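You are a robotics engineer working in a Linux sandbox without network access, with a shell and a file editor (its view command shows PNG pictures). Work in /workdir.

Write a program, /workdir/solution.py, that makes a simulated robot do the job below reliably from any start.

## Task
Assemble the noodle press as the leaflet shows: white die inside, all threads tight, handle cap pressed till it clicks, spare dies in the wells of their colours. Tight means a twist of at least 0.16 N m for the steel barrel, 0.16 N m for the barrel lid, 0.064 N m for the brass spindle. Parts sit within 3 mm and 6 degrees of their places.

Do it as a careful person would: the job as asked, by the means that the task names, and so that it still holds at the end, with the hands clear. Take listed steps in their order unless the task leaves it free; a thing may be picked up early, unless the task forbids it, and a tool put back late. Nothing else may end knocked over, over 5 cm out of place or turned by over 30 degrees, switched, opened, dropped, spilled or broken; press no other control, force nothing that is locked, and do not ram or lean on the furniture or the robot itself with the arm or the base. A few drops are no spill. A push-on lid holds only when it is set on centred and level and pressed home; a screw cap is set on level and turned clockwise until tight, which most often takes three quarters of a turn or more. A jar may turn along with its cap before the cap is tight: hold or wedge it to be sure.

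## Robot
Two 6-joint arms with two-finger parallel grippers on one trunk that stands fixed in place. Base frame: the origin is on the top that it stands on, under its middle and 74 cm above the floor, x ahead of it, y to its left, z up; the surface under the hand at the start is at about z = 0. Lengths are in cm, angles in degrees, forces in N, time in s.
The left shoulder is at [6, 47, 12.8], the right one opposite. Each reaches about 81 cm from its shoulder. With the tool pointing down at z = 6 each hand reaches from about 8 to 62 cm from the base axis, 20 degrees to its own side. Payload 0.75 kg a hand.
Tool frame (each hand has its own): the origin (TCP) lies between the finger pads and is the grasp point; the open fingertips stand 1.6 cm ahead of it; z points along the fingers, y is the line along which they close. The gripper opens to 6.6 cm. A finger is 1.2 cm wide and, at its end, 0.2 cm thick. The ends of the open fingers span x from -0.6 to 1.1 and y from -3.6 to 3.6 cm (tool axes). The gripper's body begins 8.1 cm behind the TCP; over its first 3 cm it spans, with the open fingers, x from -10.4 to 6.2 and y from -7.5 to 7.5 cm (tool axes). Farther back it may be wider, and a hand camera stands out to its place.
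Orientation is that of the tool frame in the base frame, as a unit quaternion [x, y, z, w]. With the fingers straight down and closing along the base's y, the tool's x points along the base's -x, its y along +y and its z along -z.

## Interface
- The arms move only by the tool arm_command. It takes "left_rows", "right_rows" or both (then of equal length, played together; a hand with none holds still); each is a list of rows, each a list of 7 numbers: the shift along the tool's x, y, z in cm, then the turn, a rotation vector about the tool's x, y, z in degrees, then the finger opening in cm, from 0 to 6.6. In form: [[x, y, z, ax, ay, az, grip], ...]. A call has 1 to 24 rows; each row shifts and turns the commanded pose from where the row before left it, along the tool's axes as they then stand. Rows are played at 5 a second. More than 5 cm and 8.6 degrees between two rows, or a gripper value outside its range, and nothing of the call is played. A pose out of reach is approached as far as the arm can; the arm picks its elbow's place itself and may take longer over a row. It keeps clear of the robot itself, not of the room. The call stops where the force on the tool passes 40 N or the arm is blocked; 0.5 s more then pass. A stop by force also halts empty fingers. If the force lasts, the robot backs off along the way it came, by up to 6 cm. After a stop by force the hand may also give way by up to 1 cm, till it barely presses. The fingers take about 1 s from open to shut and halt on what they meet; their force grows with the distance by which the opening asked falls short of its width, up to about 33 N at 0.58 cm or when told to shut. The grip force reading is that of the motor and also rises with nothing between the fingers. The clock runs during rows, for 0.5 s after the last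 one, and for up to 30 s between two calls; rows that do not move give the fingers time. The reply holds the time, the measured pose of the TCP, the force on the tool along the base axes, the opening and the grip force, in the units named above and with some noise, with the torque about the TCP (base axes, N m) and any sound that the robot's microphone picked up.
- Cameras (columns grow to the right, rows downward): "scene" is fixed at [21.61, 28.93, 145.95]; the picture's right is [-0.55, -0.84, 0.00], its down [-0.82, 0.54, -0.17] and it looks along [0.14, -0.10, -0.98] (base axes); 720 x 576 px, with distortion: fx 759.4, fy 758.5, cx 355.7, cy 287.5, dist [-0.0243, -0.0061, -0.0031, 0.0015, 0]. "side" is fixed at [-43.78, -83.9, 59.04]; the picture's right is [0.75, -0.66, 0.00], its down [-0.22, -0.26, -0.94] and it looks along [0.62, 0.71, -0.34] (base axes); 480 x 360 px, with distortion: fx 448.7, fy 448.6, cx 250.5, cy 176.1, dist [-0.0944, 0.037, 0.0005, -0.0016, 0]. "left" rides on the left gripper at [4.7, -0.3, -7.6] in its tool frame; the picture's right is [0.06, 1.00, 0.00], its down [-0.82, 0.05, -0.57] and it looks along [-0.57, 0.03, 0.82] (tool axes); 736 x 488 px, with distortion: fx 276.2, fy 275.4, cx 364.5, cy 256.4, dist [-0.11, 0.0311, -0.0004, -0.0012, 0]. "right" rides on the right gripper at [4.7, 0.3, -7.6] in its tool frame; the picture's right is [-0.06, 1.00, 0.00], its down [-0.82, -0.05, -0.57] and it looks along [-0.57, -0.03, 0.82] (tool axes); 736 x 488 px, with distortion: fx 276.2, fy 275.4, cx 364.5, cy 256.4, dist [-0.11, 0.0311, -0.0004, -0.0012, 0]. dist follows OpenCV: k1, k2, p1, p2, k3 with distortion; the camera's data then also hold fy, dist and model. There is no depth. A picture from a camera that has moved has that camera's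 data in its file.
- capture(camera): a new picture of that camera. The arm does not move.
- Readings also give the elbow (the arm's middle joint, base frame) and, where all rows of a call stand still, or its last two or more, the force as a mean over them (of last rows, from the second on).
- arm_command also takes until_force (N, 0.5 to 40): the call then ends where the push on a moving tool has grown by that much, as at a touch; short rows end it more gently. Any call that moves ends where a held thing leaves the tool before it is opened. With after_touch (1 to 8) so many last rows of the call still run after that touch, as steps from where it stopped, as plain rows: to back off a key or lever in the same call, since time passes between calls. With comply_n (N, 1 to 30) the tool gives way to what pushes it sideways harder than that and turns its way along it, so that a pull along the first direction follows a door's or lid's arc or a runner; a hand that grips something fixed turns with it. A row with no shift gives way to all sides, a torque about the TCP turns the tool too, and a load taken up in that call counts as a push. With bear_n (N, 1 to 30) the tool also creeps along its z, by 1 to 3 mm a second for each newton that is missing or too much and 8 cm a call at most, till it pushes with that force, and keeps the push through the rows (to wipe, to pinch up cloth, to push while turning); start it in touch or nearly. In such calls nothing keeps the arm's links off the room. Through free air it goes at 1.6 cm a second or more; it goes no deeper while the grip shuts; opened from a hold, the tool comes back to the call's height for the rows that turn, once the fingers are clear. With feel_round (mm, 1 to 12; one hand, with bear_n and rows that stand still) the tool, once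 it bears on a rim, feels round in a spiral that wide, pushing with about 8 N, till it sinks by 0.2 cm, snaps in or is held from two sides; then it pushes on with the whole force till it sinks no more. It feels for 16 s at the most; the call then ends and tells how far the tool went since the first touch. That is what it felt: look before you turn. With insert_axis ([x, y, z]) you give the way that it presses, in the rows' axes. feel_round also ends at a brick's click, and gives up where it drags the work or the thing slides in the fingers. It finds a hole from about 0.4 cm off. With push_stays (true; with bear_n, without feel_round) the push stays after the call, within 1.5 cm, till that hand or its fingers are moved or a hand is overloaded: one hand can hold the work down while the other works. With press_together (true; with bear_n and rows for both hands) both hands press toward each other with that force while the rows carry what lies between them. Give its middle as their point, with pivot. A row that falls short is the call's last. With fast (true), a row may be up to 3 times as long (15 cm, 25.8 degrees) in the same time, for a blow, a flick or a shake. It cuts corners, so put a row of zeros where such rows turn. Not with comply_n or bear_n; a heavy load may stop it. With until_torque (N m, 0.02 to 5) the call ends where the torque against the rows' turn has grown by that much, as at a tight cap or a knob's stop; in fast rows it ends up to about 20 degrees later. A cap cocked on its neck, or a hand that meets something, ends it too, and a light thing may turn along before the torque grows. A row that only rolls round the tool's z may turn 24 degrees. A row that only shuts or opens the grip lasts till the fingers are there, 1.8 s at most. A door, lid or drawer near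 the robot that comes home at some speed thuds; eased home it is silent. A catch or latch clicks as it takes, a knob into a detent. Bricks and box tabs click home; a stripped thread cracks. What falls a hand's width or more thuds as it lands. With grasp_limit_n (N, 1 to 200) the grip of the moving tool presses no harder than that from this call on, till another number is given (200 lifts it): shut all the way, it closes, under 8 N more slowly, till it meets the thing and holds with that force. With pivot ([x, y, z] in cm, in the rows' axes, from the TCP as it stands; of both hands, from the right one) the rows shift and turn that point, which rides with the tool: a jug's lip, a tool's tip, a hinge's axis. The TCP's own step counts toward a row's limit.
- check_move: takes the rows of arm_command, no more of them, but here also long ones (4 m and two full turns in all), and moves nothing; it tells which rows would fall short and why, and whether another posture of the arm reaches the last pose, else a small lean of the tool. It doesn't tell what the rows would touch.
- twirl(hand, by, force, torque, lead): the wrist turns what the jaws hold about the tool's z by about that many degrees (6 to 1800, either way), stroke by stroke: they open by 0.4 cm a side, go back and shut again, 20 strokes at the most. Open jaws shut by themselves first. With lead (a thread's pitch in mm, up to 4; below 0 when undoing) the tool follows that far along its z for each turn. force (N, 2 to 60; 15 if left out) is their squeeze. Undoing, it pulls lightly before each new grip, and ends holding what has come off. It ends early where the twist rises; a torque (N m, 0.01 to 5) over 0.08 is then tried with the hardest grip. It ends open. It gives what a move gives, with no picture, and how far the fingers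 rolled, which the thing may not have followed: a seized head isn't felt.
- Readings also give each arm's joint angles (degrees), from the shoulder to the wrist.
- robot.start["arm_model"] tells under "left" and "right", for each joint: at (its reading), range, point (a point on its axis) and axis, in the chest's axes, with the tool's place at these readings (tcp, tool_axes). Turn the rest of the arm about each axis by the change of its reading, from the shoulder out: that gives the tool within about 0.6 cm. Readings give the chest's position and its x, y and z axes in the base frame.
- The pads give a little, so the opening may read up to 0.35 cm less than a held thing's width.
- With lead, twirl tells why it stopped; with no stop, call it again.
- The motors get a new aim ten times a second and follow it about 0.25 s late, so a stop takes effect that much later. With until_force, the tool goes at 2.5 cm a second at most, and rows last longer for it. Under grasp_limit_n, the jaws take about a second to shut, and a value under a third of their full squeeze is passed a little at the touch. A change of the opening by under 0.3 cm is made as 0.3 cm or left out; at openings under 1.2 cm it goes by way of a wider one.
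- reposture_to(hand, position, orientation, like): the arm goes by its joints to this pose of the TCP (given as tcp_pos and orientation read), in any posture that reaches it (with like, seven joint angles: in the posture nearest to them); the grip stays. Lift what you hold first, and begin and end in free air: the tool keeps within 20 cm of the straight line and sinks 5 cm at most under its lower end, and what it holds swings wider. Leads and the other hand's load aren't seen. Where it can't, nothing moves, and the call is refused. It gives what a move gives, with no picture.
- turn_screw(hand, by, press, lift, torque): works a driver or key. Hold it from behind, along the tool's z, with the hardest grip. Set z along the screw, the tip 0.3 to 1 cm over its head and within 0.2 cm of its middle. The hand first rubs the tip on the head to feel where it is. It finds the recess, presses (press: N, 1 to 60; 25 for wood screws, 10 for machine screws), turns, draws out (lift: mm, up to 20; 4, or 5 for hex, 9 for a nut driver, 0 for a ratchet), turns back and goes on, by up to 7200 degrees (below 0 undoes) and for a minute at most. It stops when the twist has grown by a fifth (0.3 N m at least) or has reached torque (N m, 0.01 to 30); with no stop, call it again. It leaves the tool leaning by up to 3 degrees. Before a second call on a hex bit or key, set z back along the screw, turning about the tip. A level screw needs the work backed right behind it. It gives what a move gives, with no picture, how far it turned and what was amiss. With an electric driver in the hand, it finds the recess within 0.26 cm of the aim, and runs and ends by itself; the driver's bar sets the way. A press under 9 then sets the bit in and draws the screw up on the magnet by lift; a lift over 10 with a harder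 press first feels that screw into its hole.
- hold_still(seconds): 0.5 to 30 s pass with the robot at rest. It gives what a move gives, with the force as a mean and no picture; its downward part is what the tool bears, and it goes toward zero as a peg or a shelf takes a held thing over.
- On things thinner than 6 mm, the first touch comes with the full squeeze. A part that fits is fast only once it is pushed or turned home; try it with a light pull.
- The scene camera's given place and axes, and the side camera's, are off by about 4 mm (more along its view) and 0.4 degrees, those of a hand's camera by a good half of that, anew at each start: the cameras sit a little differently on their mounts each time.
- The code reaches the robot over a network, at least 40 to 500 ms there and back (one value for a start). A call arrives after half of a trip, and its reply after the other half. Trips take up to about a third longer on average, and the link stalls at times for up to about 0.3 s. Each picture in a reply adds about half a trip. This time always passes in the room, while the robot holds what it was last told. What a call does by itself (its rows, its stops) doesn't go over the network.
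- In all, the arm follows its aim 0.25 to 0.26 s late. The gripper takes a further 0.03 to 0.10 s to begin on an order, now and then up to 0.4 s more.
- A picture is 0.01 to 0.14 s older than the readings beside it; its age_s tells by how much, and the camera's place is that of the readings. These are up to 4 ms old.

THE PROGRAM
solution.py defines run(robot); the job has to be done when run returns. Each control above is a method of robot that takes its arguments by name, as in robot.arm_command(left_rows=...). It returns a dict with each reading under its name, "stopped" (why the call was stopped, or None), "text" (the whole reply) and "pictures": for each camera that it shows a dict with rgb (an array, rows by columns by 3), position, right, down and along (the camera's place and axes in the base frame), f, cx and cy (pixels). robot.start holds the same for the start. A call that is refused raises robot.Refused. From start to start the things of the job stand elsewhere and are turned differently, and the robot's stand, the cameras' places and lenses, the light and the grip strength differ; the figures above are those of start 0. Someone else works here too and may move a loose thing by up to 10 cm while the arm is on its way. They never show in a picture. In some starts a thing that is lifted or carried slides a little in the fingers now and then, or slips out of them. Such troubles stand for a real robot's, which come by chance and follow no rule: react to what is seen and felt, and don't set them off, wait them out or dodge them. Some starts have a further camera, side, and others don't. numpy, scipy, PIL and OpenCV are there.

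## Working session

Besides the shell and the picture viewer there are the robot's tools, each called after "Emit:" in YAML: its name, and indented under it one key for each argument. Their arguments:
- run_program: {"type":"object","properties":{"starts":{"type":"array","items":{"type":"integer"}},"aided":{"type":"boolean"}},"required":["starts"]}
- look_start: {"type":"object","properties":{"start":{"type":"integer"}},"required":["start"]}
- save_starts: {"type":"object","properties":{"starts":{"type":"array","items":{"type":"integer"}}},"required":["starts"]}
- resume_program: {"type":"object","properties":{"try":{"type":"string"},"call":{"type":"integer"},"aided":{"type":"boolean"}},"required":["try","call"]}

Start 0 reads:
time: 0.0
left_tcp_pos: [42.89, 31.83, 22.58]
left_orientation: [0.001, 1.0, 0.003, -0.004]
left_force: [1.0, -0.5, -0.7]
left_torque: [-0.02, 0.04, 0.0]
left_width: 6.6
left_gripper_force: 0.0
left_joint angles: [22.4, 8.1, 0.0, 80.2, -0.1, 92.4, 22.3]
left_elbow: [15.39, 43.1, 41.71]
right_tcp_pos: [35.05, -5.06, 22.33]
right_orientation: [-0.001, 1.0, -0.006, -0.004]
right_force: [-0.6, -0.2, -0.4]
right_torque: [0.06, 0.03, 0.01]
right_width: 6.6
right_gripper_force: 0.0
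right_joint angles: [55.3, 36.9, 0.0, 35.5, 0.0, 108.5, 55.1]
right_elbow: [19.01, -28.31, 33.21]
chest position: [0.01, -0.02, 12.8]
chest axes: [[1.0, 0.0, 0.0], [0.0, 1.0, 0.0], [0.0, 0.0, 1.0]]
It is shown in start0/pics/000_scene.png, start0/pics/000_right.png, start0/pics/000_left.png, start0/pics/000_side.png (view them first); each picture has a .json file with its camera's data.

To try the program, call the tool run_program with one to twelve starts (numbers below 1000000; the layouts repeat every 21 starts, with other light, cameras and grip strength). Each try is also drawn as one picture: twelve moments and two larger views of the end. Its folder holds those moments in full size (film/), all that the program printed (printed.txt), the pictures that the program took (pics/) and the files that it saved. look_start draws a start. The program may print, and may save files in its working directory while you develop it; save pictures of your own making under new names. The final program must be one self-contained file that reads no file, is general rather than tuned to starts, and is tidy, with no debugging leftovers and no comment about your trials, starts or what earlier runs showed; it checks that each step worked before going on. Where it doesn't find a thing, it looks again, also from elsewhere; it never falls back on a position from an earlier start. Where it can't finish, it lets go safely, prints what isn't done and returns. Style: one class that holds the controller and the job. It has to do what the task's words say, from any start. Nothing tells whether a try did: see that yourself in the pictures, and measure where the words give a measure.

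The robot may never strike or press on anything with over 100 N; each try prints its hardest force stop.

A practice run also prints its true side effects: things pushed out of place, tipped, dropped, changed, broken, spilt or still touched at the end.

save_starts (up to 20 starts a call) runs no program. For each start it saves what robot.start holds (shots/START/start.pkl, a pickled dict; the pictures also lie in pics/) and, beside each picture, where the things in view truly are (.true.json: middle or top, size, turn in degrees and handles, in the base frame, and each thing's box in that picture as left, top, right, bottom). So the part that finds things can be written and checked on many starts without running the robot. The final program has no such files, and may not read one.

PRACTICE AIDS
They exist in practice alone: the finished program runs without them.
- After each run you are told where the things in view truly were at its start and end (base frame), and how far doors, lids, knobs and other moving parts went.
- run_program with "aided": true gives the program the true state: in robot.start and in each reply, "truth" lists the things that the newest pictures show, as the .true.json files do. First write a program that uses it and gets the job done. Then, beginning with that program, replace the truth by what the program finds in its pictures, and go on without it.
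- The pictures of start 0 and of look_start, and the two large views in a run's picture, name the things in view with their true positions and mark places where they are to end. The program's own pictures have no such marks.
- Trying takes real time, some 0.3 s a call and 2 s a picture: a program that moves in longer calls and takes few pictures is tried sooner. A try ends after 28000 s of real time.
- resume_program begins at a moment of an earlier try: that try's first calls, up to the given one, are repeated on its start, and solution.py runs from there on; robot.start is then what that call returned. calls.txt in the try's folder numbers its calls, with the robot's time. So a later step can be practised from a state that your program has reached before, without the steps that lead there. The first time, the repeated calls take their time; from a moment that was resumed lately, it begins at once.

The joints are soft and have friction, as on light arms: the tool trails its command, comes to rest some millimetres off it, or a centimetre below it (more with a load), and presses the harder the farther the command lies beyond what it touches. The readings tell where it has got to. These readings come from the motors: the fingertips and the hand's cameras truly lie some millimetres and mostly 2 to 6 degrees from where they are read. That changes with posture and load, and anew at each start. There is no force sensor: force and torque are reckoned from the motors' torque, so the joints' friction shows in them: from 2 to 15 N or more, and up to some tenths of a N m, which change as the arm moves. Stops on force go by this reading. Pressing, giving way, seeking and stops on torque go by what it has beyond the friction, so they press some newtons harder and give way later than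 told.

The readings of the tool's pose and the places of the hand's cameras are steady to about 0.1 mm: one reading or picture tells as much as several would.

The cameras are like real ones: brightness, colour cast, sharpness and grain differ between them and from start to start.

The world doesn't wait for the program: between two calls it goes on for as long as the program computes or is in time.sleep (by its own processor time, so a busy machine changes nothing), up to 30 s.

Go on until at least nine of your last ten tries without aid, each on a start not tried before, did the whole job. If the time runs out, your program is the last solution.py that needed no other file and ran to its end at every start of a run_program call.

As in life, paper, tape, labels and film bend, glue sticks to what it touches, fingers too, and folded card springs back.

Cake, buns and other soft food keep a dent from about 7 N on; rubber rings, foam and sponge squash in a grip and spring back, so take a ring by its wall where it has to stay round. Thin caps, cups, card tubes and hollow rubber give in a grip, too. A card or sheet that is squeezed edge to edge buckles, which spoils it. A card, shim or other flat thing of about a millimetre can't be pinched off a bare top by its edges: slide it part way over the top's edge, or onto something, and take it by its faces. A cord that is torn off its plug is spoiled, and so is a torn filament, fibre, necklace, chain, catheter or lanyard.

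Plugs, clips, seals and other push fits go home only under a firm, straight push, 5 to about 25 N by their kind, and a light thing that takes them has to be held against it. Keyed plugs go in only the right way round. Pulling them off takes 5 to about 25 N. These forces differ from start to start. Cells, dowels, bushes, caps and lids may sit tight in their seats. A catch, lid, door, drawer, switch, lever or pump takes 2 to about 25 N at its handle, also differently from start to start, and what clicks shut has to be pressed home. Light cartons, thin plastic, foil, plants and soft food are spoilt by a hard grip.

```bash
cd /workdir; ls -laR . | head -50; nproc; free -g; python3 -c "import numpy, scipy, cv2, PIL; print(numpy.__version__, scipy.__version__, cv2.__version__, PIL.__version__)"; python3 --version; for f in start0/pics/*.json; do echo $f; cat $f; echo; done
```

```text
.:
total 16
drwxr-xr-x  4 agent agent 4096 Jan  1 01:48 .
drwxr-xr-x 22 root  root  4096 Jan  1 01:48 ..
drwxr-xr-x  2 agent agent 4096 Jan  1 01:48 pics
drwxr-xr-x  3 agent agent 4096 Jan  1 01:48 start0

./pics:
total 8
drwxr-xr-x 2 agent agent 4096 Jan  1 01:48 .
drwxr-xr-x 4 agent agent 4096 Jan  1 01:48 ..

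./start0:
total 12
drwxr-xr-x 3 agent agent 4096 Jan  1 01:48 .
drwxr-xr-x 4 agent agent 4096 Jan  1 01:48 ..
drwxr-xr-x 2 agent agent 4096 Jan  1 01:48 pics

./start0/pics:
total 1784
drwxr-xr-x 2 agent agent   4096 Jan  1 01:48 .
drwxr-xr-x 3 agent agent   4096 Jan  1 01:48 ..
-rw-r--r-- 1 agent agent    270 Jan  1  1970 000_left.json
-rw-r--r-- 1 agent agent 542118 Jan  1  1970 000_left.png
-rw-r--r-- 1 agent agent    274 Jan  1  1970 000_right.json
-rw-r--r-- 1 agent agent 437737 Jan  1  1970 000_right.png
-rw-r--r-- 1 agent agent    275 Jan  1  1970 000_scene.json
-rw-r--r-- 1 agent agent 549054 Jan  1  1970 000_scene.png
-rw-r--r-- 1 agent agent    274 Jan  1  1970 000_side.json
-rw-r--r-- 1 agent agent 263037 Jan  1  1970 000_side.png
2
               total        used        free      shared  buff/cache   available
Mem:               3           0           3           0           0           3
Swap:              0           0           0
2.3.5 1.16.1 4.12.0 12.3.0
Python 3.13.15
start0/pics/000_left.json
{"position": [38.3, 31.57, 30.17], "right": [-0.0601, 0.9982, 0.005], "down": [0.8208, 0.0466, 0.5693], "along": [0.568, 0.0383, -0.8221], "f": 276.2, "cx": 364.5, "cy": 256.4, "fy": 275.4, "dist": [-0.11, 0.0311, -0.0004, -0.0012, 0], "model": "radial", "age_s": 0.038}
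start0/pics/000_right.json
{"position": [30.46, -4.77, 29.96], "right": [0.0563, 0.9984, -0.0142], "down": [0.8213, -0.0382, 0.5693], "along": [0.5678, -0.0436, -0.822], "f": 276.2, "cx": 364.5, "cy": 256.4, "fy": 275.4, "dist": [-0.11, 0.0311, -0.0004, -0.0012, 0], "model": "radial", "age_s": 0.041}
start0/pics/000_scene.json
{"position": [21.61, 28.93, 145.95], "right": [-0.55, -0.8351, 0.0], "down": [-0.8225, 0.5418, -0.1729], "along": [0.1444, -0.0951, -0.9849], "f": 759.4, "cx": 355.7, "cy": 287.5, "fy": 758.5, "dist": [-0.0243, -0.0061, -0.0031, 0.0015, 0], "model": "radial", "age_s": 0.035}
start0/pics/000_side.json
{"position": [-43.78, -83.9, 59.04], "right": [0.7545, -0.6563, 0.0], "down": [-0.2223, -0.2556, -0.9409], "along": [0.6175, 0.7099, -0.3388], "f": 448.7, "cx": 250.5, "cy": 176.1, "fy": 448.6, "dist": [-0.0944, 0.037, 0.0005, -0.0016, 0], "model": "radial", "age_s": 0.041}
```

View /workdir/start0/pics/000_scene.png

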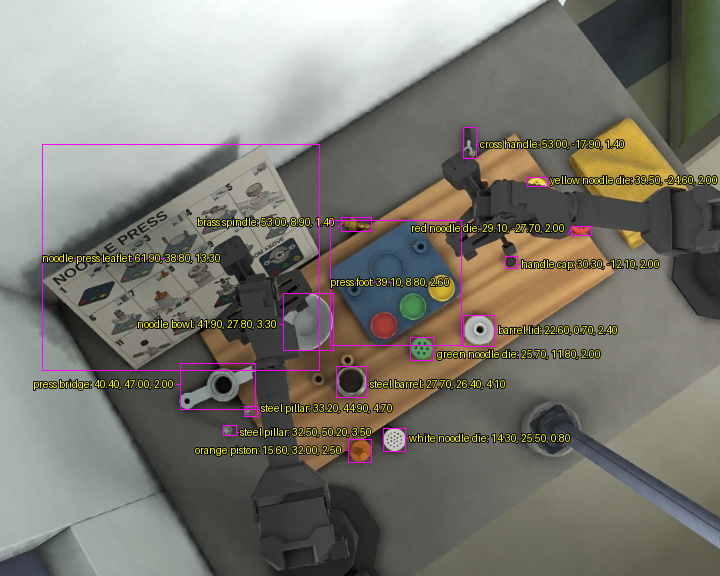

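View /workdir/start0/pics/000_right.png

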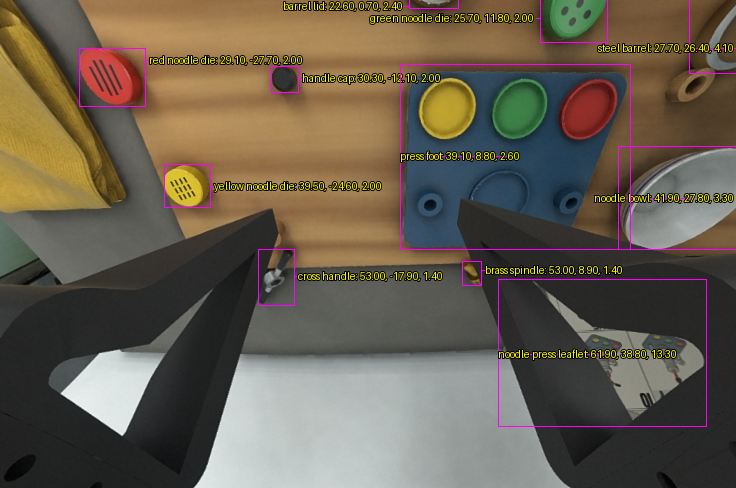

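View /workdir/start0/pics/000_left.png

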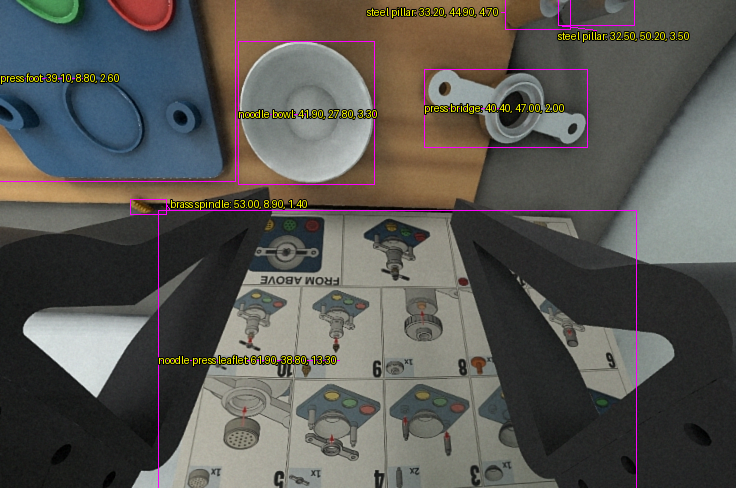

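View /workdir/start0/pics/000_side.png

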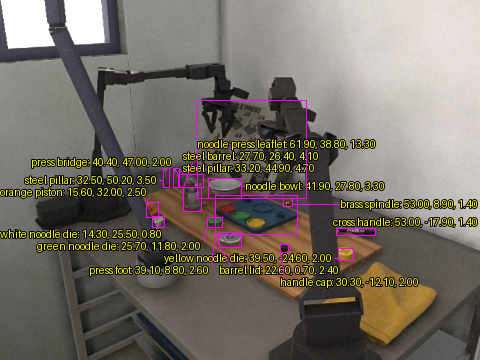

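Emit:
save_starts:
  starts: [0,1,2,3,4,5,6,7,8,9,10,11,12,13,14,15,16,17,18,19]

```text
shots/0: start.pkl, pics/000_scene.true.json, pics/000_right.true.json, pics/000_left.true.json, pics/000_side.true.json
shots/1: start.pkl, pics/000_scene.true.json, pics/000_right.true.json, pics/000_left.true.json, pics/000_side.true.json
shots/2: start.pkl, pics/000_scene.true.json, pics/000_right.true.json, pics/000_left.true.json, pics/000_side.true.json
shots/3: start.pkl, pics/000_scene.true.json, pics/000_right.true.json, pics/000_left.true.json, pics/000_side.true.json
shots/4: start.pkl, pics/000_scene.true.json, pics/000_right.true.json, pics/000_left.true.json, pics/000_side.true.json
shots/5: start.pkl, pics/000_scene.true.json, pics/000_right.true.json, pics/000_left.true.json, pics/000_side.true.json
shots/6: start.pkl, pics/000_scene.true.json, pics/000_right.true.json, pics/000_left.true.json, pics/000_side.true.json
shots/7: start.pkl, pics/000_scene.true.json, pics/000_right.true.json, pics/000_left.true.json, pics/000_side.true.json
shots/8: start.pkl, pics/000_scene.true.json, pics/000_right.true.json, pics/000_left.true.json, pics/000_side.true.json
shots/9: start.pkl, pics/000_scene.true.json, pics/000_right.true.json, pics/000_left.true.json, pics/000_side.true.json
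shots/10: start.pkl, pics/000_scene.true.json, pics/000_right.true.json, pics/000_left.true.json, pics/000_side.true.json
shots/11: start.pkl, pics/000_scene.true.json, pics/000_right.true.json, pics/000_left.true.json, pics/000_side.true.json
shots/12: start.pkl, pics/000_scene.true.json, pics/000_right.true.json, pics/000_left.true.json, pics/000_side.true.json
shots/13: start.pkl, pics/000_scene.true.json, pics/000_right.true.json, pics/000_left.true.json, pics/000_side.true.json
shots/14: start.pkl, pics/000_scene.true.json, pics/000_right.true.json, pics/000_left.true.json, pics/000_side.true.json
shots/15: start.pkl, pics/000_scene.true.json, pics/000_right.true.json, pics/000_left.true.json, pics/000_side.true.json
shots/16: start.pkl, pics/000_scene.true.json, pics/000_right.true.json, pics/000_left.true.json, pics/000_side.true.json
shots/17: start.pkl, pics/000_scene.true.json, pics/000_right.true.json, pics/000_left.true.json, pics/000_side.true.json
shots/18: start.pkl, pics/000_scene.true.json, pics/000_right.true.json, pics/000_left.true.json, pics/000_side.true.json
shots/19: start.pkl, pics/000_scene.true.json, pics/000_right.true.json, pics/000_left.true.json, pics/000_side.true.json
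```

```bash
cd /workdir; ls -R shots/0; cat shots/0/pics/000_scene.true.json; python3 -c "
import pickle, pprint
s=pickle.load(open('shots/0/start.pkl','rb'))
for k,v in s.items():
    if k=='pictures':
        for c,p in v.items(): print(c,{a:(b if a!='rgb' else b.shape) for a,b in p.items()})
    else: print(k, ':', v)
"
```

```text
shots/0:
pics
start.pkl

shots/0/pics:
000_left.json
000_left.png
000_left.true.json
000_right.json
000_right.png
000_right.true.json
000_scene.json
000_scene.png
000_scene.true.json
000_side.json
000_side.png
000_side.true.json
{"time_s": 0.0, "things": [{"name": "noodle bowl", "centre": [41.9, 27.8, 3.3], "size": [11.0, 10.7, 4.1], "yaw": 162.0, "tilt": 0, "foot_top_z": [1.2, 5.3], "box": [283, 293, 333, 350]}, {"name": "steel pillar", "centre": [33.2, 44.9, 4.7], "size": [1.8, 1.8, 6.9], "yaw": 77.0, "tilt": 0, "foot_top_z": [1.2, 8.1], "box": [244, 406, 257, 416]}, {"name": "steel pillar", "centre": [32.5, 50.2, 3.5], "size": [1.8, 1.8, 6.9], "yaw": 60.0, "tilt": 0, "foot_top_z": [0.0, 6.9], "box": [223, 425, 236, 435]}, {"name": "press bridge", "centre": [40.4, 47.0, 2.0], "size": [18.2, 6.2, 1.8], "yaw": -100.0, "tilt": 7, "foot_top_z": [-0.1, 4.0], "box": [180, 363, 255, 409]}, {"name": "white noodle die", "centre": [14.3, 25.5, 0.8], "size": [4.2, 4.2, 1.6], "yaw": -96.0, "tilt": 0, "foot_top_z": [0.0, 1.6], "box": [383, 428, 405, 451]}, {"name": "red noodle die", "centre": [29.1, -27.7, 2.0], "size": [4.2, 4.2, 1.6], "yaw": -178.0, "tilt": 0, "foot_top_z": [1.2, 2.8], "box": [571, 226, 591, 235]}, {"name": "green noodle die", "centre": [25.7, 11.8, 2.0], "size": [4.2, 4.2, 1.6], "yaw": 112.0, "tilt": 0, "foot_top_z": [1.2, 2.8], "box": [410, 337, 433, 360]}, {"name": "yellow noodle die", "centre": [39.5, -24.6, 2.0], "size": [4.2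, 4.2, 1.6], "yaw": -168.0, "tilt": 0, "foot_top_z": [1.2, 2.8], "box": [527, 177, 547, 186]}, {"name": "orange piston", "centre": [15.6, 32.0, 2.5], "size": [4.2, 4.2, 3.8], "yaw": 9.0, "tilt": 22, "foot_top_z": [-0.2, 5.1], "box": [348, 439, 371, 462]}, {"name": "cross handle", "centre": [53.0, -17.9, 1.4], "size": [11.6, 2.7, 1.2], "yaw": -34.0, "tilt": 45, "foot_top_z": [-0.8, 3.6], "box": [463, 127, 476, 158]}, {"name": "steel barrel", "centre": [27.7, 26.4, 4.1], "size": [5.9, 5.9, 5.8], "yaw": -93.0, "tilt": 0, "foot_top_z": [1.2, 7.0], "box": [336, 366, 366, 397]}, {"name": "barrel lid", "centre": [22.6, 0.7, 2.4], "size": [5.9, 5.9, 2.3], "yaw": -26.0, "tilt": 0, "foot_top_z": [1.2, 3.5], "box": [463, 315, 494, 346]}, {"name": "brass spindle", "centre": [53.0, 8.9, 1.4], "size": [2.6, 2.6, 5.8], "yaw": -8.0, "tilt": 100, "foot_top_z": [-0.6, 3.5], "box": [341, 217, 371, 231]}, {"name": "handle cap", "centre": [30.3, -12.1, 2.0], "size": [2.0, 2.0, 1.5], "yaw": 123.0, "tilt": 0, "foot_top_z": [1.2, 2.7], "box": [505, 256, 517, 268]}, {"name": "noodle press leaflet", "centre": [61.9, 38.8, 13.3], "size": [42.0, 19.3, 26.5], "yaw": -90.0, "tilt": 0, "foot_top_z": [0.0, 26.5], "box": [42, 144, 319, 370]}, {"name": "press foot", "centre": [39.1, 8.8, 2.6], "size": [20.0, 17.8, 2.7], "yaw": -90.0, "tilt": 0, "foot_top_z": [1.2, 3.9], "box": [330, 220, 461, 345]}]}stopped : None
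text : time: 0.0
left_tcp_pos: [42.89, 31.83, 22.58]
left_orientation: [0.001, 1.0, 0.003, -0.004]
left_force: [1.0, -0.5, -0.7]
left_torque: [-0.02, 0.04, 0.0]
left_width: 6.6
left_gripper_force: 0.0
left_joint angles: [22.4, 8.1, 0.0, 80.2, -0.1, 92.4, 22.3]
left_elbow: [15.39, 43.1, 41.71]
right_tcp_pos: [35.05, -5.06, 22.33]
right_orientation: [-0.001, 1.0, -0.006, -0.004]
right_force: [-0.6, -0.2, -0.4]
right_torque: [0.06, 0.03, 0.01]
right_width: 6.6
right_gripper_force: 0.0
right_joint angles: [55.3, 36.9, 0.0, 35.5, 0.0, 108.5, 55.1]
right_elbow: [19.01, -28.31, 33.21]
chest position: [0.01, -0.02, 12.8]
chest axes: [[1.0, 0.0, 0.0], [0.0, 1.0, 0.0], [0.0, 0.0, 1.0]]
time : 0.0
left_tcp_pos : [42.89, 31.83, 22.58]
left_orientation : [0.001, 1.0, 0.003, -0.004]
left_force : [1.0, -0.5, -0.7]
left_torque : [-0.02, 0.04, 0.0]
left_width : 6.6
left_gripper_force : 0.0
left_joint angles : [22.4, 8.1, 0.0, 80.2, -0.1, 92.4, 22.3]
left_elbow : [15.39, 43.1, 41.71]
right_tcp_pos : [35.05, -5.06, 22.33]
right_orientation : [-0.001, 1.0, -0.006, -0.004]
right_force : [-0.6, -0.2, -0.4]
right_torque : [0.06, 0.03, 0.01]
right_width : 6.6
right_gripper_force : 0.0
right_joint angles : [55.3, 36.9, 0.0, 35.5, 0.0, 108.5, 55.1]
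right_elbow : [19.01, -28.31, 33.21]
chest position : [0.01, -0.02, 12.8]
chest axes : [[1.0, 0.0, 0.0], [0.0, 1.0, 0.0], [0.0, 0.0, 1.0]]
scene {'position': array([ 21.61,  28.93, 145.95]), 'right': array([-0.55  , -0.8351,  0.    ]), 'down': array([-0.8225,  0.5418, -0.1729]), 'along': array([ 0.1444, -0.0951, -0.9849]), 'f': 759.4, 'cx': 355.7, 'cy': 287.5, 'fy': 758.5, 'dist': array([-0.0243, -0.0061, -0.0031,  0.0015,  0.    ]), 'model': 'radial', 'age_s': 0.035, 'rgb': (576, 720, 3)}
right {'position': array([30.46, -4.77, 29.96]), 'right': array([ 0.0563,  0.9984, -0.0142]), 'down': array([ 0.8213, -0.0382,  0.5693]), 'along': array([ 0.5678, -0.0436, -0.822 ]), 'f': 276.2, 'cx': 364.5, 'cy': 256.4, 'fy': 275.4, 'dist': array([-0.11  ,  0.0311, -0.0004, -0.0012,  0.    ]), 'model': 'radial', 'age_s': 0.041, 'rgb': (488, 736, 3)}
left {'position': array([38.3 , 31.57, 30.17]), 'right': array([-0.0601,  0.9982,  0.005 ]), 'down': array([0.8208, 0.0466, 0.5693]), 'along': array([ 0.568 ,  0.0383, -0.8221]), 'f': 276.2, 'cx': 364.5, 'cy': 256.4, 'fy': 275.4, 'dist': array([-0.11  ,  0.0311, -0.0004, -0.0012,  0.    ]), 'model': 'radial', 'age_s': 0.038, 'rgb': (488, 736, 3)}
side {'position': array([-43.78, -83.9 ,  59.04]), 'right': array([ 0.7545, -0.6563,  0.    ]), 'down': array([-0.2223, -0.2556, -0.9409]), 'along': array([ 0.6175,  0.7099, -0.3388]), 'f': 448.7, 'cx': 250.5, 'cy': 176.1, 'fy': 448.6, 'dist': array([-0.0944,  0.037 ,  0.0005, -0.0016,  0.    ]), 'model': 'radial', 'age_s': 0.041, 'rgb': (360, 480, 3)}
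arm_model : {'left': {'at': [22.37, 8.1, 0.0, 80.18, -0.07, 92.35, 22.25], 'range': [[-175.0, 175.0], [-104.0, 70.0], [0.0, 0.0], [2.0, 178.0], [-175.0, 175.0], [-105.0, 126.0], [-175.0, 175.0]], 'point': [[6.0, 47.0, -4.8], [6.0, 47.0, 0.0], [6.0, 47.0, 0.0], [15.36, 43.15, 28.87], [33.85, 35.54, 29.47], [43.09, 31.74, 29.77], [42.99, 31.79, 19.29]], 'axis': [[0.0, 0.0, -1.0], [0.3805, 0.9248, 0.0], [0.0, 0.0, 0.0], [0.3805, 0.9248, 0.0], [-0.9244, 0.3804, -0.0301], [0.3805, 0.9248, 0.0012], [0.0097, -0.0053, 0.9999]], 'slides': [False, False, False, False, False, False, False], 'tcp': [42.9, 31.84, 9.79], 'tool_axes': [[-1.0, 0.0011, 0.0089], [0.0012, 1.0, 0.0053], [-0.0089, 0.0053, -0.9999]]}, 'right': {'at': [55.3, 36.86, 0.0, 35.52, 0.04, 108.54, 55.13], 'range': [[-175.0, 175.0], [-104.0, 70.0], [0.0, 0.0], [2.0, 178.0], [-175.0, 175.0], [-105.0, 126.0], [-175.0, 175.0]], 'point': [[6.0, -47.0, -4.8], [6.0, -47.0, 0.0], [6.0, -47.0, 0.0], [18.96, -28.29, 20.44], [29.81, -12.62, 26.49], [35.24, -4.78, 29.52], [35.14, -4.92, 19.04]], 'axis': [[0.0, 0.0, 1.0], [-0.8221, 0.5693, 0.0], [0.0, 0.0, 0.0], [-0.8221, 0.5693, 0.0], [0.5426, 0.7835, 0.3027], [-0.8222, 0.5692, 0.0006], [-0.0096, -0.0128, -0.9999]], 'slides': [False, False, False, False, False, False, False], 'tcp': [35.05, -5.04, 9.54], 'tool_axes': [[-1.0, -0.0023, 0.0089], [-0.0024, 0.9999, -0.0128], [-0.0088, -0.0128, -0.9999]]}}
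```

Emit:
save_starts:
  starts: [20,21,22,23,24,25,26,27,28,29,30,31,32,33,34,35,36,37,38,39]

```text
shots/20: start.pkl, pics/000_scene.true.json, pics/000_right.true.json, pics/000_left.true.json, pics/000_side.true.json
shots/21: start.pkl, pics/000_scene.true.json, pics/000_right.true.json, pics/000_left.true.json, pics/000_side.true.json
shots/22: start.pkl, pics/000_scene.true.json, pics/000_right.true.json, pics/000_left.true.json, pics/000_side.true.json
shots/23: start.pkl, pics/000_scene.true.json, pics/000_right.true.json, pics/000_left.true.json, pics/000_side.true.json
shots/24: start.pkl, pics/000_scene.true.json, pics/000_right.true.json, pics/000_left.true.json, pics/000_side.true.json
shots/25: start.pkl, pics/000_scene.true.json, pics/000_right.true.json, pics/000_left.true.json, pics/000_side.true.json
shots/26: start.pkl, pics/000_scene.true.json, pics/000_right.true.json, pics/000_left.true.json, pics/000_side.true.json
shots/27: start.pkl, pics/000_scene.true.json, pics/000_right.true.json, pics/000_left.true.json, pics/000_side.true.json
shots/28: start.pkl, pics/000_scene.true.json, pics/000_right.true.json, pics/000_left.true.json, pics/000_side.true.json
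shots/29: start.pkl, pics/000_scene.true.json, pics/000_right.true.json, pics/000_left.true.json, pics/000_side.true.json
shots/30: start.pkl, pics/000_scene.true.json, pics/000_right.true.json, pics/000_left.true.json, pics/000_side.true.json
shots/31: start.pkl, pics/000_scene.true.json, pics/000_right.true.json, pics/000_left.true.json, pics/000_side.true.json
shots/32: start.pkl, pics/000_scene.true.json, pics/000_right.true.json, pics/000_left.true.json, pics/000_side.true.json
shots/33: start.pkl, pics/000_scene.true.json, pics/000_right.true.json, pics/000_left.true.json, pics/000_side.true.json
shots/34: start.pkl, pics/000_scene.true.json, pics/000_right.true.json, pics/000_left.true.json, pics/000_side.true.json
shots/35: start.pkl, pics/000_scene.true.json, pics/000_right.true.json, pics/000_left.true.json, pics/000_side.true.json
shots/36: start.pkl, pics/000_scene.true.json, pics/000_right.true.json, pics/000_left.true.json, pics/000_side.true.json
shots/37: start.pkl, pics/000_scene.true.json, pics/000_right.true.json, pics/000_left.true.json, pics/000_side.true.json
shots/38: start.pkl, pics/000_scene.true.json, pics/000_right.true.json, pics/000_left.true.json, pics/000_side.true.json
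shots/39: start.pkl, pics/000_scene.true.json, pics/000_right.true.json, pics/000_left.true.json, pics/000_side.true.json
```

```bash
cd /workdir; mkdir -p dev out; cat > dev/montage.py <<'EOF'
import sys, cv2, numpy as np
def montage(ims, cols, out, scale=1.0, labels=None):
    ims=[cv2.imread(i) if isinstance(i,str) else i for i in ims]
    h=max(i.shape[0] for i in ims); w=max(i.shape[1] for i in ims)
    rows=(len(ims)+cols-1)//cols
    M=np.zeros((rows*h,cols*w,3),np.uint8)
    for k,i in enumerate(ims):
        i=i.copy()
        if labels: cv2.putText(i,str(labels[k]),(5,20),0,0.7,(0,255,255),2)
        M[(k//cols)*h:(k//cols)*h+i.shape[0],(k%cols)*w:(k%cols)*w+i.shape[1]]=i
    if scale!=1: M=cv2.resize(M,None,fx=scale,fy=scale,interpolation=cv2.INTER_AREA if scale<1 else cv2.INTER_CUBIC)
    cv2.imwrite(out,M)
EOF
cd dev; python3 -c "
from montage import *
for k in range(4):
    r=range(k*6,k*6+6)
    montage([f'../shots/{i}/pics/000_scene.png' for i in r],3,f'../out/m{k}.png',0.9,list(r))
"
```

```text
(no output)
```

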